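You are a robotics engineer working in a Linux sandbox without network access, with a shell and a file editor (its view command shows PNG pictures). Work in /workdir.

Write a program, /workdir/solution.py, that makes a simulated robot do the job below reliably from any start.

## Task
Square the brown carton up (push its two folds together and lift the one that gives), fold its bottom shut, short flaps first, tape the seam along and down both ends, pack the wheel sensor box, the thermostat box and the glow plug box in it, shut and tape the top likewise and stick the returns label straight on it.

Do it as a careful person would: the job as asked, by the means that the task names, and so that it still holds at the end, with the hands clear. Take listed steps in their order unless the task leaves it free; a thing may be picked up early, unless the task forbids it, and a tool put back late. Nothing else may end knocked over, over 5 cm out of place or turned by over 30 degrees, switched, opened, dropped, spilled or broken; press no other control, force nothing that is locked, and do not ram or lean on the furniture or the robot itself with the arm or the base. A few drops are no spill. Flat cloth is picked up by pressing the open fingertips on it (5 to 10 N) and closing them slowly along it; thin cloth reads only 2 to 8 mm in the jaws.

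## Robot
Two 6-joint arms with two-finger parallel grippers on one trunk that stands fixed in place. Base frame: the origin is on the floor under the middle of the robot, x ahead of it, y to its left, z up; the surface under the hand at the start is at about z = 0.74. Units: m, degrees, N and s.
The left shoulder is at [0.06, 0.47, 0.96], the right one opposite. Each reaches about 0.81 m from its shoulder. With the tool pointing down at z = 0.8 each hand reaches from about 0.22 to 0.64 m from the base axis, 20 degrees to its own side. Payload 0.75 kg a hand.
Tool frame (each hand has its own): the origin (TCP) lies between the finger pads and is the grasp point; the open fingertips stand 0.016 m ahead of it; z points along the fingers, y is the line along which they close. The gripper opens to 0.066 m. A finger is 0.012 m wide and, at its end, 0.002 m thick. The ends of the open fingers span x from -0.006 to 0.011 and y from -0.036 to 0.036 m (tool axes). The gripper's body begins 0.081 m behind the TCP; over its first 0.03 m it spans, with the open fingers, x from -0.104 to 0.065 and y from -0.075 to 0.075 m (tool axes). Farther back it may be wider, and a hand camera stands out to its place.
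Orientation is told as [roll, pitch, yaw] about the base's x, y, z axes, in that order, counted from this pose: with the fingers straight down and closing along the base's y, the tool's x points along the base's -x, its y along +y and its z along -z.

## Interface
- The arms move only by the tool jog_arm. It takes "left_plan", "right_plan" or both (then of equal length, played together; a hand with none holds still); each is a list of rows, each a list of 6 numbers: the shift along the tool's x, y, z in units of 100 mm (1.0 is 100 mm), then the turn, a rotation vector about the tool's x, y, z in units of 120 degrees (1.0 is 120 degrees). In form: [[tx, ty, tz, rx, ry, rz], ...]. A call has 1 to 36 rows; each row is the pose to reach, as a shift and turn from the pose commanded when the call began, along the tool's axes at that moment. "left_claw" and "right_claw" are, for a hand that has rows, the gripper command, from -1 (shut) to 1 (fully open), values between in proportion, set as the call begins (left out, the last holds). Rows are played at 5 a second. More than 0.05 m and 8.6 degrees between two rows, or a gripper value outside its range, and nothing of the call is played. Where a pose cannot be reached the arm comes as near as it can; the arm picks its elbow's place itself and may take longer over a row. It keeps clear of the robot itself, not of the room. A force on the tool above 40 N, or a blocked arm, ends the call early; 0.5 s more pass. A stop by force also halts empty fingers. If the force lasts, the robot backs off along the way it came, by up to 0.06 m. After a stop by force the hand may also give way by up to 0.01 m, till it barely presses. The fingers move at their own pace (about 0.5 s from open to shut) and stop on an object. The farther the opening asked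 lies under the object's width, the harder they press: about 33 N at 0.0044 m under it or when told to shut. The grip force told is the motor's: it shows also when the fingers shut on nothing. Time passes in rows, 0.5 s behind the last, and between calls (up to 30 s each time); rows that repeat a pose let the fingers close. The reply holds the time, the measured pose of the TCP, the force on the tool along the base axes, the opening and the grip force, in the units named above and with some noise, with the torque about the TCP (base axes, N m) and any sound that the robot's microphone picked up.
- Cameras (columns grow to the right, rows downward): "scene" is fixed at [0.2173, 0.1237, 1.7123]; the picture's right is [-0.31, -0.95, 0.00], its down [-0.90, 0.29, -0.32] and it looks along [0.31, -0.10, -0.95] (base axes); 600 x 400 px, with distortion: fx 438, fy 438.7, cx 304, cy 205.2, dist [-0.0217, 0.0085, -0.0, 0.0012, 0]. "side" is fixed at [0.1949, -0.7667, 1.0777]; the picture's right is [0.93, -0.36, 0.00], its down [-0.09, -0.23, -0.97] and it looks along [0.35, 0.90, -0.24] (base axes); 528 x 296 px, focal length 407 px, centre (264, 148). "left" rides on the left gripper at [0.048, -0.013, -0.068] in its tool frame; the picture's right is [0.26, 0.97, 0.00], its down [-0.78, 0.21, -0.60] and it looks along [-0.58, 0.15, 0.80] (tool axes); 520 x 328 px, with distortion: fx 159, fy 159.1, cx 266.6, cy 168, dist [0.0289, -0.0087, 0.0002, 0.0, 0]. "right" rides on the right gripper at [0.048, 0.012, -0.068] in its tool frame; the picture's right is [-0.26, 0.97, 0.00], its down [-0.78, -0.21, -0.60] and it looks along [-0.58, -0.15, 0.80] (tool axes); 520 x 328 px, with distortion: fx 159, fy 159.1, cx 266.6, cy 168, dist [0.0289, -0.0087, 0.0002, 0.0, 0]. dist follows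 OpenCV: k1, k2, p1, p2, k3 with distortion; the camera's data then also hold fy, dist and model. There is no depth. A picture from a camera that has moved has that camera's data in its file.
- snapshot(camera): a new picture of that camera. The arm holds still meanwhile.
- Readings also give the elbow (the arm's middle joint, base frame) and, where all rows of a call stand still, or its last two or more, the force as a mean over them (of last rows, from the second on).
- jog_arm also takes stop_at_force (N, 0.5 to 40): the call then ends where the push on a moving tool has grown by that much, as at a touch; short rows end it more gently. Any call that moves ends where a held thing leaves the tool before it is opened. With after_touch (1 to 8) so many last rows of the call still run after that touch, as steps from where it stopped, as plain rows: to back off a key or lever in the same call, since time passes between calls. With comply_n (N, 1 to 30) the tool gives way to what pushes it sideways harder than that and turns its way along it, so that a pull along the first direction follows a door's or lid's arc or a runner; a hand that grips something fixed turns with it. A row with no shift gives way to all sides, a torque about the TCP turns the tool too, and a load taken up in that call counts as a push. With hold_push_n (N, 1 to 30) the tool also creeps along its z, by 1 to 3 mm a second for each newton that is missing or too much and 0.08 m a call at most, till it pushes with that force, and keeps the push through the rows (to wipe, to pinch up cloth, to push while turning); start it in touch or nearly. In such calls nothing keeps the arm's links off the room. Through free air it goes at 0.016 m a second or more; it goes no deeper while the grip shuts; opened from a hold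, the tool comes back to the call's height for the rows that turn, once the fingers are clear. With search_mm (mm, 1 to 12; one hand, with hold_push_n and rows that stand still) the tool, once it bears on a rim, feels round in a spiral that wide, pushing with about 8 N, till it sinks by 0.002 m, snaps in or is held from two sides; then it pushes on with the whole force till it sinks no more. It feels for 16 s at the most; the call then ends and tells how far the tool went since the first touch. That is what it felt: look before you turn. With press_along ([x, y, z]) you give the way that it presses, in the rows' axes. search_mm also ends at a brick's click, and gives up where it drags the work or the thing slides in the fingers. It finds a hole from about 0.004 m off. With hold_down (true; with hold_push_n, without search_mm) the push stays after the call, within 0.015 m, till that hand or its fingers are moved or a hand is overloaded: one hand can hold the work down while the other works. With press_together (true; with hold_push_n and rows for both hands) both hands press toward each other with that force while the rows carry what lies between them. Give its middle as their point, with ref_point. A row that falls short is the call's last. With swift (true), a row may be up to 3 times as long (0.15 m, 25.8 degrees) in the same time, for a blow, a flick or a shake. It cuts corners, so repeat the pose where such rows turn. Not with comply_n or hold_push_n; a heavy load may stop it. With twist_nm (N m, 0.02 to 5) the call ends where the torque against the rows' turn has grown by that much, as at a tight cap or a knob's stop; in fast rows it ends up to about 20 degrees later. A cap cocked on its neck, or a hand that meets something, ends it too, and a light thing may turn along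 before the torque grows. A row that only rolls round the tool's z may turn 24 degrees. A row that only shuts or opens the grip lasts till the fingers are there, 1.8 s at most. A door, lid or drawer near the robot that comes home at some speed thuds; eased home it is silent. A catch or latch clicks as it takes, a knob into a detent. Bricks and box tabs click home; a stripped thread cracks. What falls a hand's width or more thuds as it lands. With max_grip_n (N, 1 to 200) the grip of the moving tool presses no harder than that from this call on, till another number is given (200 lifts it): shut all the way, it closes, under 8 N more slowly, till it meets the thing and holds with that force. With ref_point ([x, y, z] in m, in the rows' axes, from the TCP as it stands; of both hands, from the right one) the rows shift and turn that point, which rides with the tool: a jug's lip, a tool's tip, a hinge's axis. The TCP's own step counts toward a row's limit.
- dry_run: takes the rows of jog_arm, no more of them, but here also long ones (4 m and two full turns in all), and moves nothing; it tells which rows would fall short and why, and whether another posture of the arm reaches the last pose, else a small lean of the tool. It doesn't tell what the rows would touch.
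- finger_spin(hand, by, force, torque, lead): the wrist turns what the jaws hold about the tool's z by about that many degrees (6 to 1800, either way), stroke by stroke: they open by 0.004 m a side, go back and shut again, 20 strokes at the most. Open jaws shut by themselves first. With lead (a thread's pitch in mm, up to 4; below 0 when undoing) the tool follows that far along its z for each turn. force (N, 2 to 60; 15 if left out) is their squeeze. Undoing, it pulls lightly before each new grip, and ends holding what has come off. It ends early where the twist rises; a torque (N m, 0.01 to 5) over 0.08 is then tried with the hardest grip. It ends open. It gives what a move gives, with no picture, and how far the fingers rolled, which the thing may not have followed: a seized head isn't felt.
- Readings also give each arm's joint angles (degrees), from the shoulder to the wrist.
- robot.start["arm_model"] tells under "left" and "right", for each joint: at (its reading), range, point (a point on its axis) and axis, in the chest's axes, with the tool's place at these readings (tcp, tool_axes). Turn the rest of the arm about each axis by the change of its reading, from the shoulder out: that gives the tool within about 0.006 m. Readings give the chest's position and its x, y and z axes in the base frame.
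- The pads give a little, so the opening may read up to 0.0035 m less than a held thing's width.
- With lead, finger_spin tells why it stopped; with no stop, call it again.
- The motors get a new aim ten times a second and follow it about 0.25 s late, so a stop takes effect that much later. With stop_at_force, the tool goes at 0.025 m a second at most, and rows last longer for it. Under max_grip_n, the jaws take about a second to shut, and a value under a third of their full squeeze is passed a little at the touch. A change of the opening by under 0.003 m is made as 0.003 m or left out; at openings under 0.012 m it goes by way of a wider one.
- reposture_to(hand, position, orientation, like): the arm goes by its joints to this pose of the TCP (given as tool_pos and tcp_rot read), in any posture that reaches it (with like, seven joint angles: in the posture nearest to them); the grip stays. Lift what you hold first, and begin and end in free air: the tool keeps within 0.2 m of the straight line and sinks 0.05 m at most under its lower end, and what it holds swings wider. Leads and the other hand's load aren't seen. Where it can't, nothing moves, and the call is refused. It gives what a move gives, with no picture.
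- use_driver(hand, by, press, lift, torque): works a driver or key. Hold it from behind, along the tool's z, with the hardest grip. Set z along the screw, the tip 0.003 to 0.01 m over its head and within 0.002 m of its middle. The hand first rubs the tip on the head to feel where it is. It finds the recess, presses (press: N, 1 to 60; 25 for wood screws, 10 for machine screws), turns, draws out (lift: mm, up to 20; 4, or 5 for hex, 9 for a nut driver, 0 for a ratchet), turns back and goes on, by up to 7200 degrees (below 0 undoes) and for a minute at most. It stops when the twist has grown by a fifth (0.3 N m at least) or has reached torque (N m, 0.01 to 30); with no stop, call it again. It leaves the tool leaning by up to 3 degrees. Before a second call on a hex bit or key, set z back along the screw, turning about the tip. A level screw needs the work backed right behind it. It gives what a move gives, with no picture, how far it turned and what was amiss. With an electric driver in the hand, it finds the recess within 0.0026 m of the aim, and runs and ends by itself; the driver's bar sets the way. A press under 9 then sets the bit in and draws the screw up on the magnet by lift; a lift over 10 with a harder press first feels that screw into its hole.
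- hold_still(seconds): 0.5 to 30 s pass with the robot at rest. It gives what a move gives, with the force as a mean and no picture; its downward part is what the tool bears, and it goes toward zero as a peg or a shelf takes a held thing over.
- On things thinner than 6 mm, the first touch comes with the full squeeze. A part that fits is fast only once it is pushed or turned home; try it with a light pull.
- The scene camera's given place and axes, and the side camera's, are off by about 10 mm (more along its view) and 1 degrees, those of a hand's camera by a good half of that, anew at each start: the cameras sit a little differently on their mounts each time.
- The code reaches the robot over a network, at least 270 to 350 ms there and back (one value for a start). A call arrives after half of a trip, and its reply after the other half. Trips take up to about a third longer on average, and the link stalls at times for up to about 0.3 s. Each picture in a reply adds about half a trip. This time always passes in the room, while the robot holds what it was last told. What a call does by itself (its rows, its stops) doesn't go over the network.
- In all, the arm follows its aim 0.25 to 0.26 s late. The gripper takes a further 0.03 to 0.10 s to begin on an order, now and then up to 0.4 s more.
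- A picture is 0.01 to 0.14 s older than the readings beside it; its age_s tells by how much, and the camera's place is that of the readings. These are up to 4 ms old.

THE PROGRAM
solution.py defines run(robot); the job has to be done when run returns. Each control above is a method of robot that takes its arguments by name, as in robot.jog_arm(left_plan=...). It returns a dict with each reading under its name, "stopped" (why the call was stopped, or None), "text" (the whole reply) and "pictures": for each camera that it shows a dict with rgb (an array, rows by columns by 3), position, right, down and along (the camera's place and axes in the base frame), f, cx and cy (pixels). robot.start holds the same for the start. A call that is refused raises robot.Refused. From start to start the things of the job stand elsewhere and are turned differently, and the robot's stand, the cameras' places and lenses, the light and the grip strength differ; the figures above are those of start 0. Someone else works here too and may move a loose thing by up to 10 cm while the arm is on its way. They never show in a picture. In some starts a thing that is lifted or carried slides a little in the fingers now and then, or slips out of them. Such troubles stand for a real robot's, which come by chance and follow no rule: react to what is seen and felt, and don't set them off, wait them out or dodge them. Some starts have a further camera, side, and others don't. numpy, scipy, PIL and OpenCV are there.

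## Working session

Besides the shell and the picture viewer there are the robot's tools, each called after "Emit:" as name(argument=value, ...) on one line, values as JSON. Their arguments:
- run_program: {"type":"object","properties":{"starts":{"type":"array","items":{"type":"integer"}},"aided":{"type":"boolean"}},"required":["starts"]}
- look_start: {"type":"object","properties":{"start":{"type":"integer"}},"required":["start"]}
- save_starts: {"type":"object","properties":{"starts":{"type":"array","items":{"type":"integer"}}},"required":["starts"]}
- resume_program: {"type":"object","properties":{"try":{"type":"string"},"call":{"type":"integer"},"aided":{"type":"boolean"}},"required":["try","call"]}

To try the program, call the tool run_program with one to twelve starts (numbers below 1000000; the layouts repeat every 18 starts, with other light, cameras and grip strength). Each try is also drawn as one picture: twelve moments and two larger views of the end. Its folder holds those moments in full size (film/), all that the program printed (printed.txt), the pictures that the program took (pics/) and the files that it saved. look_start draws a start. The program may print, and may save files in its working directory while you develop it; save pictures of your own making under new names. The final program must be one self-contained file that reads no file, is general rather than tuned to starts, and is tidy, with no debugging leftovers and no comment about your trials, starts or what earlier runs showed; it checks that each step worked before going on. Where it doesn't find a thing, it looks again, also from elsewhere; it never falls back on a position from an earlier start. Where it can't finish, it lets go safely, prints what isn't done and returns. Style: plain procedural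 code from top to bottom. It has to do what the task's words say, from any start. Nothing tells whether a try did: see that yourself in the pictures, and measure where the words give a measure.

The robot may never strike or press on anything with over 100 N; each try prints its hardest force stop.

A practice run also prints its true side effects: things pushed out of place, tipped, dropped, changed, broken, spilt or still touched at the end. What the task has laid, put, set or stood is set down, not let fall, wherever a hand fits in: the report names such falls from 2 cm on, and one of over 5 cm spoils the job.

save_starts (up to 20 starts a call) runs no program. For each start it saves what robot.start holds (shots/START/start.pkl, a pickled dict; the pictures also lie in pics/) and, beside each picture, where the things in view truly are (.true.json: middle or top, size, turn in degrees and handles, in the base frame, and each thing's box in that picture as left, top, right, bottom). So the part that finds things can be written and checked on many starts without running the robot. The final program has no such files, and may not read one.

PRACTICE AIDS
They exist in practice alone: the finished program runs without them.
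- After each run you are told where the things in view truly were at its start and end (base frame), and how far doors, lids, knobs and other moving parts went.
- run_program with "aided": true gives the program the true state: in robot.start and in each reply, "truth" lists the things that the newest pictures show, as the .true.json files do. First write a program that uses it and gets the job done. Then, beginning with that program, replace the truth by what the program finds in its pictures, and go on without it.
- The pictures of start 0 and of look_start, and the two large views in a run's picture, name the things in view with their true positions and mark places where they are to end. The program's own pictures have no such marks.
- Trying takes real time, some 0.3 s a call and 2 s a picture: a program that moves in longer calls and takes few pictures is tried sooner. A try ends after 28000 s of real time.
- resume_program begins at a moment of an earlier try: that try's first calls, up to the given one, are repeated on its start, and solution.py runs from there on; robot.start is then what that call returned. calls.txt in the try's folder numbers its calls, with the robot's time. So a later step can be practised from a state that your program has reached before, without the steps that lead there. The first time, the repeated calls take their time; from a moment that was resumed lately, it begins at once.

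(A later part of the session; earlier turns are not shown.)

```bash
cd /workdir && cat src/4_find.py && cat src/8_job.py
```

```text
# ---------------------------------------------------------------- finding the things

SURE = 0.55
# Where and how each thing is first looked for: a state, and how far in x, y and yaw it may be from that.
AREAS = {"carton": (on_bench("carton", [0.48, 0, 0, 0, 90, 0, 2] + [0] * 8), (0.2, 0.25, 45)),
         "gun": (on_bench("gun", [0.5, -0.45, 0, 180, 0, 90]), (0.3, 0.3, 70)),
         "label": (vec(0.45, -0.35, BENCH + 0.075, 0, 0, 0), (0.27, 0.27, 60)),
         "leaflet": (vec(0.75, 0, BENCH, 0, 0, 0), (0.22, 0.3, 35)),
         **{name: (on_bench(name, [0.5, 0.2, 0, 0, 0, 0]), (0.33, 0.5, 90)) for name in BOXES}}
# Viewpoints (x, y, z, azimuth, dip, roll) of the left hand; those of the right are their mirror images.
VIEWPOINTS = [(0.4, 0.4, 1.0, 0, 80, 0), (0.51, 0.31, 0.92, -120, 60, 0), (0.51, 0.16, 0.91, -120, 60, 0),
              (0.34, 0.04, 0.91, 0, 60, 0), (0.37, 0.03, 0.92, 0, 60, 90), (0.32, 0.06, 0.89, 0, 40, 180),
              (0.33, 0.14, 0.89, 30, 40, 180), (0.47, 0.34, 0.9, -90, 40, 180), (0.51, 0.27, 0.93, -120, 60, 180)]


def scan_flaps(views, flaps):
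    """Give some flaps the angles at which their outlines suit the views best."""
    state, angles, scores = things["carton"].state, np.arange(-26, 112, 4), []
    expected = state[flaps]
    for angle in angles:
        state[flaps] = angle
        merit = sum(np.bincount(m.part, m.belief - 0.45, 12) for m in [match(view, "carton", 3) for view in views])
        scores.append(merit[np.subtract(flaps, SHEAR + 1)] - abs(angle - expected) / 15)
    state[flaps] = angles[np.argmax(scores, axis=0)]


def polish(views, name):
    """Settle a thing's state on the edges near it, and tell how well it then agrees with the views."""
    state = things[name].state
    creases = 2 * (state[SHEAR:] < [180] + [80] * 8) * (state[SHEAR] > 10) if name == "carton" else []
    fit(views, [name], [(state, [0.01, 0.01, 0, 0, 0, 5, *creases])], (8, 5, 3, 2))
    return agreement(views, name)


def locate(views, name, guesses, reach, sure=SURE):
    """Give a thing the best state within reach of some guesses, if that is sure."""
    state, found = things[name].state, [(sure, things[name].state.copy())]
    for guess in guesses:
        state[:] = guess
        for start in [guess] + search(views[0], name, reach):
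            state[:] = start
            found.append((polish(views, name), state.copy()))
    score, state[:] = max(found, key=lambda pair: pair[0])
    return score > sure


def usual_reach(name):
    return 0.11, 0.11, 90 if name in BOXES else 30


def look(name, hands=(), guesses=None):
    """Find a thing anew, near where it is expected, and give the views that it was found in."""
    views = [snapshot(camera) for camera in ("scene", *hands)]
    guesses = guesses or [things[name].state.copy()]
    for view in sorted(views, key=lambda view: view.camera == "scene" and in_view(view, name) < 0.5):
        if locate([view] + [other for other in views if other is not view], name, guesses, usual_reach(name)):
            keep_track(views)
            return views
    raise Trouble(f"the {name} is not seen where it should be")


def keep_track(views):
    """Follow the things that wait on the bench, as they may have been moved."""
    for name in ("gun", "label", *BOXES):
        if not things[name].holder and name not in job.placed:
            showing = [view for view in views if in_view(view, name) > 0.7][:1]
            if showing and agreement(showing, name) < SURE:
                locate(showing, name, [things[name].state.copy()], usual_reach(name), 0.65)
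            if name == "label":
                place_feeder()


def in_view(view, name):
    """The share of a thing's outline that is in a picture and not behind an arm."""
    free = sample(view.free, outline(view, name).pixels)
    return free.sum() / max(len(free), 1)


def view_from(hand, viewpoint):
    """A list of the hand's view from a viewpoint; empty where there is no room."""
    x, y, z, azimuth, dip, roll = viewpoint
    way = [(vec(x, y * SIDE[hand], z), pointing(azimuth * SIDE[hand], dip, roll * SIDE[hand]))]
    if room(hand, way, 0.066, ()) < 0.01:
        return []
    begin_way(hand, way, 0.066, ())
    return [snapshot(hand)]


def hunt(name, guesses, reach):
    """Look for a thing with the arms out of the way, and then with the hands' cameras."""
    for hand in SIDE:
        rest(hand)
    found = locate([snapshot("scene")], name, guesses, reach)
    for hand in sorted(SIDE, key=lambda hand: -SIDE[hand] * guesses[0][1]):
        for viewpoint in (0.36, 0.4, 1.05, 0, 75, 0), (0.3, 0.28, 1.12, -50, 60, 0):
            if not found:
                views = view_from(hand, viewpoint)
                found = views and locate(views, name, guesses, reach)
        rest(hand)
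    if not found:
        raise Trouble(f"the {name} is not found")


def seek(name, guesses=None):
    """Find a thing anew while both hands are free."""
    guesses = guesses or [things[name].state.copy()]
    try:
        look(name, guesses=guesses)
    except Trouble:
        middle, reach = AREAS[name]
        if name in BOXES:
            hunt(name, [np.r_[middle[:2], guess[2:]] for guess in guesses], reach)
        else:
            hunt(name, guesses, (0.18, 0.18, 50))


def approach(name, plan, jaws, touching=()):
    """Bring hands to the ways that a plan gives for a thing, and follow the thing if it moved meanwhile."""
    for _ in range(4):
        before, was = plan(), place(name)
        for hand, way in before.items():
            begin_way(hand, way, jaws, (name, *touching))
        look(name, before)
        ways = plan()
        if all(alike(ways[hand][0], way[0]) for hand, way in before.items()):
            return ways
        if alike(was, place(name), 0.25):
            return before
    raise Trouble(f"the {name} does not stay in its place")


def survey():
    """Find all things, and find the errors of the cameras and joints from many views of them."""
    things.clear()
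    for hand in SIDE:
        rest(hand)
    views = [snapshot("scene")]
    for name, (guess, reach) in AREAS.items():
        things[name] = thing(SHAPES[name], *guess)
        if not locate(views, name, [guess], reach):
            hunt(name, [guess], reach)
    for hand in SIDE:
        views += [view for viewpoint in VIEWPOINTS for view in view_from(hand, viewpoint)]
        rest(hand)
    errors = [(arm[hand].fix, [0.4, 0.4, 0.4, 3, 3, 3, 6, 6, 6, 0.5, 0.5, 0.5]) for hand in SIDE]
    places = [(found.state, [0.03, 0.03, 0, 0, 0, 3]) for found in things.values()]
    fit(views, list(things), errors + places + [(scene_fix, [12, 12, 20, 1, 1, 1])], (30, 30, 20, 20, 12, 8, 4, 3, 2, 2))
    if min(agreement(views, name) for name in things) < SURE:
        raise Trouble("the cameras do not agree on where the things are")
    place_feeder()


def place_feeder():
    position, axes = place("label")
    things["feeder"] = thing(feeder_blocks, *position + axes @ vec(0.026, 0, -0.038), 0, 0, heading(axes[:, 0]))


def look_in_hand(name, cameras=()):
    """See how a held thing sits between the fingers, in which it may have slid."""
    state, before, found = things[name].state, things[name].state.copy(), []
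    views = [snapshot(things[name].holder, 2), *map(snapshot, cameras)]
    for slide, tilt in product((0, -0.015, 0.015), (0, -10, 10)):
        set_pose(state, compose((X * slide, spin(Y, tilt)), pose_of(before)))
        fit(views, [name], [(state, [0.01, 0.0005, 0.015, 0.5, 5, 0.5])], (16, 12, 8, 4, 3))
        found.append((agreement(views, name), state.copy()))
    score, state[:] = max(found, key=lambda pair: pair[0])
    if score < 0.25:
        state[:] = before
        raise Trouble(f"the {name} is not seen in the hand")
# ---------------------------------------------------------------- the job

def turned_states(*pitches):
    state = things["carton"].state
    return [on_bench("carton", [*state[:PITCH], pitch, *state[YAW:]]) for pitch in pitches]


def stand_bottom_up():
    seek("carton", turned_states(90, 180))
    stand_up(180)


def turn_over():
    seek("carton", turned_states(180, 270, 360))
    if things["carton"].state[PITCH] == 180:
        lay_down()
    stand_up(360)


def clear_away():
    for hand in SIDE:
        rest(hand)


TRIES = 5
STEPS = [("finding the things", survey),
         ("squaring the carton", square_up),
         ("standing it bottom up", stand_bottom_up),
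         ("folding the bottom's short flaps", fold_short_flaps),
         ("shutting and taping the bottom", seal),
         ("turning the carton over", turn_over),
         *[(f"packing the {name}", partial(pack, name)) for name in BOXES],
         ("centring the boxes", centre_boxes),
         ("folding the top's short flaps", fold_short_flaps),
         ("shutting and taping the top", seal),
         ("sticking the label on", stick_label),
         ("taking the hands clear", clear_away)]


def back_off():
    """After trouble, note what the hands have lost, take the empty ones away and put the gun back."""
    call("hold_still", seconds=2)
    for name, held in things.items():
        if held.holder and name != "label" and opening(held.holder) < 0.01:
            unhold(name)
            held.state[2:YAW] = AREAS[name][0][2:YAW]
    for hand in SIDE:
        if not len(arm[hand].held):
            withdraw(hand)
    if "gun" in things and things["gun"].holder:
        put_gun_back()


def put_back(name):
    """Set a held box or the label down where it was taken."""
    hand = things[name].holder
    pose = compose(things[name].home, inverse(pose_of(things[name].state)))
    way = [shifted(pose, Z * 0.06), pose]
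    begin_way(hand, way, None, ["feeder"])
    move({hand: way}, step=0.008)
    unhold(name)
    set_jaws([hand], opening(hand) + 0.016)
    move({hand: way[0]}, free=True)


def attempt(title, action):
    """Do something, and tell whether it worked."""
    try:
        action()
    except (Trouble, link.robot.Refused) as trouble:
        print(f"Trouble while {title}: {trouble}.")
        return False
    return True


def work_through(steps):
    for index, (title, step) in enumerate(steps):
        for job.failures in range(TRIES):
            if attempt(title, step):
                break
            if not attempt("backing off", back_off):
                attempt("backing off", back_off)
        else:
            for name in [name for name in things if things[name].holder]:
                attempt(f"putting the {name} back", put_gun_back if name == "gun" else partial(put_back, name))
            attempt("taking the hands clear", clear_away)
            print("Not done:", ", ".join(title for title, _ in steps[index:]))
            return
    print("The carton is packed, taped and labelled.")


def run(robot):
    link.robot = robot
    link.now.update(robot.start)
    for hand in SIDE:
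        settle(hand)
    work_through(STEPS)
```

```bash
cd /workdir && cat src/0_geometry.py src/1_things.py src/2_arm.py
```

```text
"""Square up, tape, pack, shut and label a returns carton with two arms."""
from collections import namedtuple
from contextlib import suppress
from functools import cache, partial
from itertools import groupby, product
from types import SimpleNamespace

import cv2
import numpy as np
from scipy.ndimage import maximum_filter
from scipy.spatial.transform import Rotation

# ---------------------------------------------------------------- geometry
# Lengths are in m and angles in degrees. A pose is a pair (position, rotation matrix).

X, Y, Z = np.eye(3)
SIDE = {"left": 1, "right": -1}
DOWN = np.diag([-1.0, 1.0, -1.0])
BENCH = 0.74
norm = np.linalg.norm


class Trouble(Exception):
    """A step did not go as planned."""


class Bump(Trouble):
    """A move met too much resistance."""


def vec(*parts):
    return np.array(parts, float)


def unit(v):
    return v / norm(v, axis=-1, keepdims=True)


def sin(deg):
    return np.sin(np.radians(deg))


def cos(deg):
    return np.cos(np.radians(deg))


def heading(v):
    return np.degrees(np.arctan2(v[1], v[0]))


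def wrap(deg, period=360):
    return (deg + period / 2) % period - period / 2


def spin(axis, deg=1.0):
    return Rotation.from_rotvec(np.multiply.outer(deg, axis), degrees=True).as_matrix()


def turn_between(a, b):
    """The rotation vector, in the axes of a, that turns a into b."""
    return Rotation.from_matrix(a.T @ b).as_rotvec(degrees=True)


def alike(a, b, leeway=1.0):
    return norm(a[0] - b[0]) < 0.014 * leeway and norm(turn_between(a[1], b[1])) < 10 * leeway


def blend(a, b, share):
    return a[0] + (b[0] - a[0]) * share, a[1] @ spin(turn_between(a[1], b[1]), share)


def compose(a, b):
    """Pose b, given in the axes of pose a, in the axes that a is given in."""
    return a[0] + a[1] @ b[0], a[1] @ b[1]


def inverse(a):
    return -a[0] @ a[1], a[1].T


def shifted(pose, shift):
    return pose[0] + shift, pose[1]


def pointing(azimuth, dip, roll=0):
    """Tool axes with the fingers along an azimuth, dipped below level, and the camera under them."""
    return spin(Z, azimuth) @ spin(Y, dip - 90) @ DOWN @ spin(Z, roll)


def tip_at(point, axes, x=0.0, y=0.0):
    """The tool pose that puts the spot (x, y) of the fingertips' plane on a point."""
    return point - axes @ vec(x, y, 0.016), axes
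# ---------------------------------------------------------------- the things
# A thing is a list of blocks in its own axes. Its state holds its place, its roll, pitch and yaw,
# and the angles of its creases. The state of a held thing counts from the tool.

LONG, WIDE, TALL, FLAP, BOARD = 0.24, 0.17, 0.101, 0.086, 0.0037
END, FLANK = (LONG + BOARD) / 2, (WIDE + BOARD) / 2
LONG_HINGE, SHORT_HINGE = TALL / 2, TALL / 2 - 0.004
WALL, LID = END + BOARD / 2, LONG_HINGE + BOARD / 2
ROLLER = 0.012
BOXES = {"wheel sensor box": ("teal", vec(0.095, 0.052, 0.036)),
         "thermostat box": ("orange", vec(0.075, 0.055, 0.04)),
         "glow plug box": ("purple", vec(0.11, 0.046, 0.028))}
# Where a state holds what. Each end of the carton lists its two short flaps, then its two long ones.
PITCH, YAW, SHEAR = 4, 5, 6
FLAPS = {-1: [7, 8, 9, 10], 1: [11, 12, 13, 14]}

Block = namedtuple("Block", "middle half colour axes sides", defaults=(None, np.eye(3), 4))


def carton_blocks(state):
    """Eight flaps and four walls. The seam runs along y and the top faces z."""
    slant = vec(-sin(state[SHEAR]), -cos(state[SHEAR]), 0)
    sides = [(-s * slant, WIDE, s * Y * LONG / 2, SHORT_HINGE) for s in (1, -1)]
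    sides += [(s * Y, LONG, s * slant * WIDE / 2, LONG_HINGE) for s in (-1, 1)]
    walls, flaps = [], []
    for along, width, inside, hinge in sides:
        axes = np.c_[along, -Z, np.cross(Z, along)]
        walls.append(Block(inside + axes[:, 2] * BOARD / 2, vec(width / 2, hinge, BOARD / 2), "brown", axes))
    for end in FLAPS:
        for wall, angle in zip(walls, state[FLAPS[end]]):
            axes = wall.axes @ spin(X, end * angle)
            middle = wall.middle + end * (Z * wall.half[1] - axes[:, 1] * FLAP / 2)
            flaps.append(Block(middle, vec(wall.half[0] - 0.0025, FLAP / 2, BOARD / 2), "brown", axes))
    return flaps + walls


def gun_blocks(_):
    """Hub, roll, handle and roller. The roller is at the origin and the handle runs along x."""
    return [Block(vec(0.1025, 0.06, 0), vec(0.036, 0.036, 0.025), "red", sides=24),
            Block(vec(0.1025, 0.06, 0), vec(0.0543, 0.0543, 0.0238), "orange", sides=24),
            Block(vec(0.2265, 0.033, 0), vec(0.065, 0.0096, 0.0155), "red"),
            Block(vec(0.003, 0.006, 0), vec(0.017, 0.02, 0.029))]


def label_blocks(_):
    return [Block(vec(0, 0, 0), vec(0.057, 0.038, 0.0002), "white")]


def feeder_blocks(_):
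    return [Block(vec(0, 0, 0), vec(0.058, 0.059, 0.036), "slate")]


def leaflet_blocks(_):
    """The leaning board, from the middle of its lower edge."""
    axes = spin(Y, -60)
    return [Block(axes[:, 0] * 0.1515 + Z * 0.004, vec(0.1515, 0.2105, 0.001), "white", axes)]


def box_blocks(name, state):
    """A box; of one that lies in the carton, only its top, as its sides are in the dark there."""
    colour, size = BOXES[name]
    if state[2] - size[2] / 2 > BENCH + BOARD and not state[3:YAW].any():
        return [Block(Z * size / 2, size / 2 * (1, 1, 0.01), colour)]
    return [Block(vec(0, 0, 0), size / 2, colour)]


SHAPES = {"carton": carton_blocks, "gun": gun_blocks, "label": label_blocks, "feeder": feeder_blocks,
          "leaflet": leaflet_blocks, **{name: partial(box_blocks, name) for name in BOXES}}


def thing(shape, *state):
    return SimpleNamespace(shape=shape, state=vec(*state), holder=None, home=None)


def pose_of(state):
    return state[:3].copy(), Rotation.from_euler("xyz", state[3:6], degrees=True).as_matrix()


def set_pose(state, pose):
    state[:6] = *pose[0], *Rotation.from_matrix(pose[1]).as_euler("xyz", degrees=True)


def resting_height(name, state):
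    """How high a thing's origin is when, turned as in a state, it has its lowest corner on the bench."""
    up = pose_of(state)[1][2]
    return BENCH - min(block.middle @ up - abs(up @ block.axes) @ block.half for block in SHAPES[name](state))


def on_bench(name, state):
    state = vec(*state)
    state[2] = resting_height(name, state)
    return state


things = {}
job = SimpleNamespace(placed=[], failures=0)
# ---------------------------------------------------------------- the arms

LINKS = np.array([[0, 0, 0], [0.05955, 0, 0.3], [0, 0, 0.3], [0, 0, 0], [0, 0, 0], [0, 0, 0.1997]])
ROWS = 36
LOW = vec(-175, -104, 2, -175, -105, -175)
HIGH = vec(175, 70, 160, 175, 126, 175)
LEVERS = vec(1.5, 1.5, 1.2, 0.8, 1, 0.8)
# Balls (x, y, z, radius) in tool axes that cover the hand's body and one shut finger.
BODY = np.array([[-0.08, 0, -0.112, 0.033], [-0.045, 0, -0.12, 0.028], [0.048, 0, -0.08, 0.026],
                 [0, 0.033, -0.108, 0.03], [0, -0.033, -0.108, 0.03], [0, 0, -0.148, 0.042],
                 [0, 0, -0.197, 0.036]])
FINGER = np.array([[0, 0.002, 0.01, 0.005], [0.003, 0.005, -0.01, 0.009],
                   [0.008, 0.01, -0.035, 0.015], [0.008, 0.019, -0.066, 0.025]])

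arm = {hand: SimpleNamespace(
    q=None,                  # the joint readings that the last move was meant to give
    aim=None,                # the joint angles of the commanded pose
    lag=np.zeros(6),         # on which side of its friction each joint rests, -1 to 1
    fix=np.zeros(12),        # offsets of the joints, and shift (mm) and turn of the camera
    weight=0.0,              # of what is held, N
    held=np.zeros((0, 4)),   # balls that cover what is held, the first at its middle
) for hand in SIDE}
link = SimpleNamespace(robot=None, now={}, heard="")
TRUNK = Block(vec(0, 0, 0.5), vec(0.178, 0.7, 0.338))
FIXTURES = {"bench": Block(vec(0.7, 0, BENCH - 0.1), vec(0.53, 1, 0.1)),
            "rack": Block(vec(0, 0.9, 1), vec(0.5, 0.3, 1))}


def call(control, **arguments):
    reply = getattr(link.robot, control)(**arguments)
    link.now.update(reply)
    link.heard += "".join(line for line in reply["text"].splitlines() if line.startswith("heard"))
    return reply


def shoulder(hand):
    return vec(0.06, 0.47 * SIDE[hand], 0.96)


def chain(hand, q):
    """The joints' points and the TCP, the joints' axes, and the tool's axes, for one or many postures."""
    roll = -SIDE[hand] * Z
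    points, axes, frame = [shoulder(hand) + 0 * q[..., :3]], [], np.eye(3)
    for i, axis in enumerate((roll, Y, Y, roll, Y, roll)):
        frame = frame @ spin(axis, q[..., i])
        axes.append(frame @ axis)
        points.append(points[-1] + frame @ LINKS[i])
    return points, axes, frame


def tool(hand, q):
    points, _, frame = chain(hand, q)
    return points[-1], frame


def postures(hand, pose):
    """The two postures that give a tool pose, or none."""
    wrist = pose[0] - pose[1] @ LINKS[5] - shoulder(hand)
    span, upper, fore = norm(wrist), norm(LINKS[1]), norm(LINKS[2])
    if span >= upper + fore:
        return []
    crook = np.degrees(np.arctan2(LINKS[1, 0], LINKS[1, 2]))
    elbow = np.degrees(np.arccos((span**2 - upper**2 - fore**2) / (2 * upper * fore))) + crook
    lean = np.degrees(np.arccos(wrist[2] / span)
                      - np.arccos((span**2 + upper**2 - fore**2) / (2 * upper * span))) - crook
    m = (spin(Z, heading(wrist)) @ spin(Y, lean + elbow)).T @ pose[1]
    a, b, c = heading(m[:, 2]), np.degrees(np.arccos(min(m[2, 2], 1))), heading(m[2] * [-1, 1, 0])
    s = -SIDE[hand]
    return [vec(s * heading(wrist), lean, elbow, s * wrap(a + k), b * cos(k), s * wrap(c + k)) for k in (0, 180)]


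def posture_near(hand, pose, q):
    found = [q + wrap(other - q) for other in postures(hand, pose)]
    if not found:
        raise Trouble(f"a pose is out of the {hand} hand's reach")
    return min(found, key=lambda other: abs(other - q).sum())


def read_pose(hand):
    angles = link.now[hand + "_tcp_rot"]
    return vec(*link.now[hand + "_tool_pos"]), Rotation.from_euler("xyz", angles, degrees=True).as_matrix() @ DOWN


def read_joints(hand):
    """The joint readings, refined by the finer reading of the tool's pose."""
    coarse = np.delete(link.now[hand + "_joint angles"], 2)
    return posture_near(hand, read_pose(hand), coarse) if postures(hand, read_pose(hand)) else coarse


def opening(hand):
    return link.now[hand + "_opening"]


def actual(hand):
    """Where the tool is."""
    return tool(hand, read_joints(hand) + arm[hand].fix[:6])


def meant_joints(hand):
    return arm[hand].q + arm[hand].fix[:6]


def meant(hand, shift=0):
    """Where the tool was last sent, or a pose shifted from there."""
    position, axes = tool(hand, meant_joints(hand))
    return position + shift, axes


def gravity(hand, q):
    """The torque that the weights of an arm and its load put on each joint."""
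    points, axes, frame = chain(hand, q)
    weights = [(1, 7.8, (points[1] + points[2]) / 2), (2, 7.8, (points[2] + points[3]) / 2),
               (4, 9.8, points[4] + frame[:, 2] * 0.08)]
    weights += [(5, arm[hand].weight, points[6] + frame @ ball[:3]) for ball in arm[hand].held[:1]]
    return vec(*[sum(weight * np.cross(axes[j], middle - points[j])[2]
                     for last, weight, middle in weights if j <= last) for j in range(6)])


def aim_for(hand, q, lag):
    """The joint angles to aim at so that the soft joints, with their sag and friction, come to read q."""
    torque = gravity(hand, q)
    sag = torque * vec(0, 0.18, 0.08, 0.5, 0.35, 0.5)
    friction = vec(0.19, 0.54, 0.14, 0.2, 0.25, 0.2) + abs(torque) * vec(0, 0.075, 0.075, 0.1, 0.15, 0)
    return q + sag + lag * friction


def settle(hand):
    """Take the readings of a hand that hangs free as the start of its next move."""
    arm[hand].q = read_joints(hand)
    arm[hand].aim = aim_for(hand, arm[hand].q, arm[hand].lag)


def rows_between(hand, aim, end):
    """How many rows a step takes. A heavily loaded shoulder stalls unless it lifts slowly."""
    a, b = tool(hand, aim), tool(hand, end)
    fastest = np.interp(abs(gravity(hand, aim)[1]), (10.5, 11.7, 12.5), (9, 2, 0.35))
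    return 1 + int(max(norm(b[0] - a[0]) / 0.047, norm(turn_between(a[1], b[1])) / 8.2, (aim - end)[1] / fastest))


def follow(paths, **options):
    """Play lists of postures, one for each hand, as rows."""
    rows = {hand: [(arm[hand].q, arm[hand].lag, arm[hand].aim)] for hand in paths}
    for step in zip(*paths.values()):
        ends = {}
        for hand, q in zip(paths, step):
            q = q - arm[hand].fix[:6]
            before, lag, aim = rows[hand][-1]
            lag = np.clip(lag + (q - before) / 0.08, -1, 1)
            ends[hand] = q, lag, aim, aim_for(hand, q, lag)
        parts = max(rows_between(hand, *ends[hand][2:]) for hand in paths)
        for hand, (q, lag, aim, end) in ends.items():
            rows[hand] += [(q, lag, between) for between in np.linspace(aim, end, parts + 1)[1:]]
    for first in range(1, max(map(len, rows.values())), ROWS):
        for hand in paths:
            origin, frame = tool(hand, arm[hand].aim)
            poses = [tool(hand, aim) for _, _, aim in rows[hand][first:first + ROWS]]
            options[hand + "_plan"] = [np.r_[(position - origin) @ frame * 10, turn_between(frame, axes) / 120].tolist()
                                       for position, axes in poses]
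        reply = call("jog_arm", **options)
        if reply["stopped"] or "out of reach" in reply["text"]:
            for hand in paths:
                arm[hand].lag = -np.tanh(gravity(hand, read_joints(hand)))
                settle(hand)
            reason = reply["stopped"] or "a move fell short"
            raise (Bump if "force" in reason or "blocked" in reason else Trouble)(reason)
        for hand in paths:
            arm[hand].q, arm[hand].lag, arm[hand].aim = rows[hand][first:first + ROWS][-1]


def swing(hand, path):
    """Follow postures with one arm. Rows cannot take the wrist through straight, so there it goes by its joints."""
    path = [q for q in path[:-1] if abs(q - arm[hand].fix[:6])[4] > 4] + [path[-1]]
    for side, part in groupby(path, key=lambda q: q[4] > arm[hand].fix[4]):
        part = list(part)
        if side != (arm[hand].q[4] > 0):
            q = part[0] - arm[hand].fix[:6]
            aim = aim_for(hand, q, arm[hand].lag)
            position, axes = tool(hand, aim)
            call("reposture_to", hand=hand, position=position.tolist(), like=np.insert(q, 2, 0).tolist(),
                 orientation=Rotation.from_matrix(axes @ DOWN).as_euler("xyz", degrees=True).tolist())
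            arm[hand].q, arm[hand].aim = q, aim
        follow({hand: part})


def claw(width):
    return float(np.clip(width / 0.033 - 1, -1, 1))


def move(ways, step=0.02, turn=6, pause=0, free=False, jaws=None, **options):
    """Take one hand or both along straight lines through a pose or a list of poses.

    With free, the hands are known to end in free air. jaws is the opening to set.
    """
    paths = {hand: [meant_joints(hand)] for hand in ways}
    for stage in zip(*[way if isinstance(way, list) else [way] for way in ways.values()]):
        legs = {hand: (tool(hand, paths[hand][-1]), pose) for hand, pose in zip(ways, stage)}
        count = 1 + int(max(max(norm(b[0] - a[0]) / step, norm(turn_between(a[1], b[1])) / turn)
                            for a, b in legs.values()))
        for (hand, (a, b)), k in product(legs.items(), range(count)):
            paths[hand].append(posture_near(hand, blend(a, b, (k + 1) / count), paths[hand][-1]))
    if jaws is not None:
        options.update({hand + "_claw": claw(jaws) for hand in ways})
    follow({hand: path[1:] + path[-1:] * pause for hand, path in paths.items()}, **options)
    if free:
        for hand in ways:
            settle(hand)


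def balls(hand, q, jaws=None):
    """Middles and radii of balls that cover the forearm, the hand and its load, for many postures."""
    finger = FINGER + vec(0, (opening(hand) if jaws is None else jaws) / 2, 0, 0)
    local = np.vstack([BODY, finger, finger * [1, -1, 1, 1], arm[hand].held])
    points, _, frames = chain(hand, q)
    forearm = np.stack([points[3] + (points[2] - points[3]) * k / 6 for k in range(1, 7)], axis=1)
    middles = points[6][:, None] + np.einsum("nij,kj->nki", frames, local[:, :3])
    return np.concatenate([middles, forearm], axis=1), np.r_[local[:, 3], [0.032] * 6]


def place(name, joints=None):
    """The pose of a thing; of a held one, with its arm at these joint readings or else where it was sent."""
    pose, hand = pose_of(things[name].state), things[name].holder
    if hand is None:
        return pose
    return compose(tool(hand, (joints[hand] if joints else arm[hand].q) + arm[hand].fix[:6]), pose)


def blocks(name, joints=None):
    """The blocks of a thing or fixture in the base frame."""
    if name in FIXTURES:
        return [FIXTURES[name]]
    position, axes = place(name, joints)
    return [block._replace(middle=position + axes @ block.middle, axes=axes @ block.axes)
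            for block in things[name].shape(things[name].state)]


def blocks_around(name, joints=None):
    return [block for other in things if other != name for block in blocks(other, joints)]


def distance(points, block):
    beyond = abs((points - block.middle) @ block.axes) - block.half
    return norm(np.maximum(beyond, 0), axis=-1) + np.minimum(beyond.max(axis=-1), 0)


def gaps(hand, q, jaws=None, ignore=()):
    """For many postures, the gap to each block around and to the robot, which judges its trunk by the readings."""
    middles, radii = balls(hand, q, jaws)
    around = [*FIXTURES, *[name for name in things if not things[name].holder]]
    found = [distance(middles, block) for name in around if name not in ignore for block in blocks(name)]
    found.append(distance(balls(hand, q - arm[hand].fix[:6], jaws)[0], TRUNK))
    found.append(norm(middles - shoulder(hand) + Z * 0.04, axis=2) - 0.11)
    for other in SIDE:
        if other != hand and other not in ignore:
            theirs, sizes = balls(other, meant_joints(other)[None])
            found.append((norm(middles[:, :, None] - theirs, axis=3) - sizes).min(axis=2) - 0.012)
    return (np.array(found) - radii).min(axis=2).T


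def postures_along(hand, poses, start):
    path = [start]
    for pose in poses:
        path.append(posture_near(hand, pose, path[-1]))
    return np.array(path[1:])


def best_posture(hand, poses, jaws=None, ignore=()):
    """The posture from which a hand best gets through some poses, and the room it has (below 0: none)."""
    dense = poses[:1] + [blend(a, b, k / 3) for a, b in zip(poses, poses[1:]) for k in (1, 2, 3)]
    found = [(None, -np.inf)]
    if all(postures(hand, pose) for pose in dense):
        for start in sorted(postures(hand, poses[0]), key=lambda q: norm(q - arm[hand].q)):
            path = postures_along(hand, dense, start)
            read = path - arm[hand].fix[:6]
            spare = min((read - LOW).min() - 4, (HIGH - read).min() - 4, read[:, 2].min() - 22,
                        (read[:, 4] * np.sign(start[4])).min() - 5, (path[:, 4] * np.sign(start[4])).min() - 5)
            if spare > 0:
                found.append((start, min(0.012, spare / 400, gaps(hand, path, jaws, ignore).min())))
    return max(found, key=lambda pair: pair[1])


def room(hand, poses, jaws=None, touching=("carton",)):
    """How much room a hand has along some poses, apart from what it is meant to touch."""
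    return best_posture(hand, poses, jaws, ("bench", *touching, *SIDE))[1]


def roomiest(hand, ways, jaws=None, touching=("carton",)):
    """The first of some ways that leaves a hand enough room, or else the best of them."""
    return max(ways, key=lambda way: min(room(hand, way, jaws, touching), 0.008))


def between_postures(a, b, step):
    """Postures from a to b. Where the wrist passes through straight, it alone moves."""
    stops = [a, b]
    if a[4] * b[4] < 0:
        straight = a + (b - a) * a[4] / (a[4] - b[4])
        stops[1:1] = [straight + np.eye(6)[4] * np.clip(end[4], -8, 8) for end in (a, b)]
    return np.vstack([np.linspace(a, b, 2 + int(norm((b - a) * LEVERS) / step))[1:]
                      for a, b in zip(stops, stops[1:])])


def route(hand, start, end):
    """Postures through which an arm gets from start to end clear of everything: two trees grow till they meet."""
    least = np.minimum(0.02, gaps(hand, np.array([start, end])).min(axis=0) - 0.002)

    def clear(a, b):
        return (gaps(hand, between_postures(a, b, 2.5)) > least).all()

    def nearest(tree, q):
        return min(tree, key=lambda branch: norm((branch[-1] - q) * LEVERS))

    def cut_corners(path):
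        path = np.vstack([path[0], *[np.linspace(a, b, 6)[1:] for a, b in zip(path, path[1:])]])
        kept = [0]
        while kept[-1] < len(path) - 1:
            ahead = (k for k in range(len(path) - 1, kept[-1], -1) if clear(path[kept[-1]], path[k]))
            kept.append(next((k for k in ahead if abs(path[k][4]) > 12 or k == len(path) - 1), kept[-1] // 5 * 5 + 5))
        return path[kept]

    if clear(start, end):
        return [start, end]
    dice, trees, found = np.random.default_rng(int(link.now["time_s"])), ([[start]], [[end]]), []
    for count in range(2400):
        own, other = trees[count % 2], trees[1 - count % 2]
        aim = start + dice.uniform(-0.3, 1.3, 1).clip(0, 1) * (end - start)
        aim += dice.normal([0, -8, -3, 0, 0, 0], 12) * dice.uniform(1, 1.5 + count / 300)
        branch = nearest(own, aim)
        via = branch[-1] + (aim - branch[-1]) * min(1, dice.choice((8, 20, 60)) / norm(aim - branch[-1]))
        via = via.clip(LOW + [8, 8, 23, 8, 8, 8], HIGH - 6)
        if max(via[4] * np.sign([start[4], end[4]])) > 12 and clear(branch[-1], via):
            own.append(branch + [via])
            if clear(via, nearest(other, via)[-1]):
                found.append(cut_corners(cut_corners(nearest(trees[1], via) + nearest(trees[0], via)[::-1])[::-1]))
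        if len(found) > 8 - count / 50 and found:
            return min(found, key=lambda path: norm(np.diff(path, axis=0) * LEVERS, axis=1).sum())
    raise Trouble(f"the {hand} arm finds no clear way")


def withdraw(hand):
    """Take a hand that is close to something straight away from it."""
    position, axes = meant(hand)
    now = gaps(hand, meant_joints(hand)[None])[0]
    if now.min() > 0.015:
        return
    found = []
    for direction in (Z, -axes[:, 2], Z - axes[:, 2], *(spin(Z, np.arange(0, 360, 45)) @ vec(1, 0, 0.5))):
        way = [(position + unit(direction) * far, axes) for far in (0.005, 0.01, 0.02, 0.035, 0.05)]
        if postures(hand, way[-1]):
            path = postures_along(hand, way, meant_joints(hand))
            after = gaps(hand, path)
            worse = np.minimum(after - np.minimum(now, 0.005), 0).min()
            found.append((((path > LOW + 3) & (path < HIGH - 3)).all(), after[-1].min() + 5 * worse, way[-1]))
    move({hand: max(found, key=lambda option: option[:2])[2]}, step=0.008, free=True)


def travel(hand, end):
    """Bring an arm through free air to a posture, more slowly with a load."""
    if abs(meant_joints(hand) - end).max() > 10:
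        withdraw(hand)
    stops = route(hand, meant_joints(hand), end)
    swing(hand, np.vstack([between_postures(a, b, 45 / (5 + arm[hand].weight)) for a, b in zip(stops, stops[1:])]))
    settle(hand)
    if abs(meant_joints(hand) - end).max() > 45:
        raise Trouble(f"the {hand} arm took another posture")


def set_jaws(hands, width, pause=3, **options):
    move({hand: meant(hand) for hand in hands}, jaws=width, pause=pause, **options)


def grip(hands, force, least, most):
    """Shut the jaws, and open them again unless they stop on something of the expected width."""
    before = min(map(opening, hands))
    set_jaws(hands, 0, pause=9, max_grip_n=force)
    for hand in hands:
        if not least <= opening(hand) <= most:
            set_jaws(hands, before)
            raise Trouble(f"the {hand} hand got no proper grip")


def begin_way(hand, poses, jaws=None, touching=("carton",)):
    """Bring a hand to the first of some poses, in a posture that serves for them all."""
    end, space = best_posture(hand, poses, jaws, ("bench", *touching, *SIDE))
    if space < -0.004:
        raise Trouble(f"the {hand} hand has no room or reach for its work")
    if jaws is not None and abs(jaws - opening(hand)) > 0.003:
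        withdraw(hand)
        set_jaws([hand], jaws, pause=2, max_grip_n=200)
    travel(hand, end)


def rest(hand):
    """Park a hand beside its shoulder, out of the scene camera's view of the bench."""
    pose = vec(0.24, 0.47 * SIDE[hand], 1.0), pointing(0, 85)
    if not alike(meant(hand), pose):
        begin_way(hand, [pose])


def hold(hand, name, weight):
    """Note that a thing now rides with a hand."""
    state = things[name].state
    things[name].home, things[name].holder, arm[hand].weight = things[name].home or pose_of(state), hand, weight
    set_pose(state, compose(inverse(actual(hand)), pose_of(state)))
    position, axes = pose_of(state)
    cover = []
    for block in things[name].shape(state):
        radius, longest = np.median(block.half), block.half.argmax()
        ends = np.linspace(-1, 1, 1 + 2 * int(block.half.max() / radius / 1.3)) * (block.half.max() - 0.8 * radius)
        cover += [np.r_[position + axes @ (block.middle + block.axes[:, longest] * end), radius * 1.1]
                  for end in sorted(ends * (len(ends) > 1), key=abs)]
    arm[hand].held = np.array(cover)


def unhold(name):
    """Note that a thing no longer rides with its hand."""
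    hand = things[name].holder
    set_pose(things[name].state, place(name))
    things[name].holder, arm[hand].weight, arm[hand].held = None, 0.0, np.zeros((0, 4))
```

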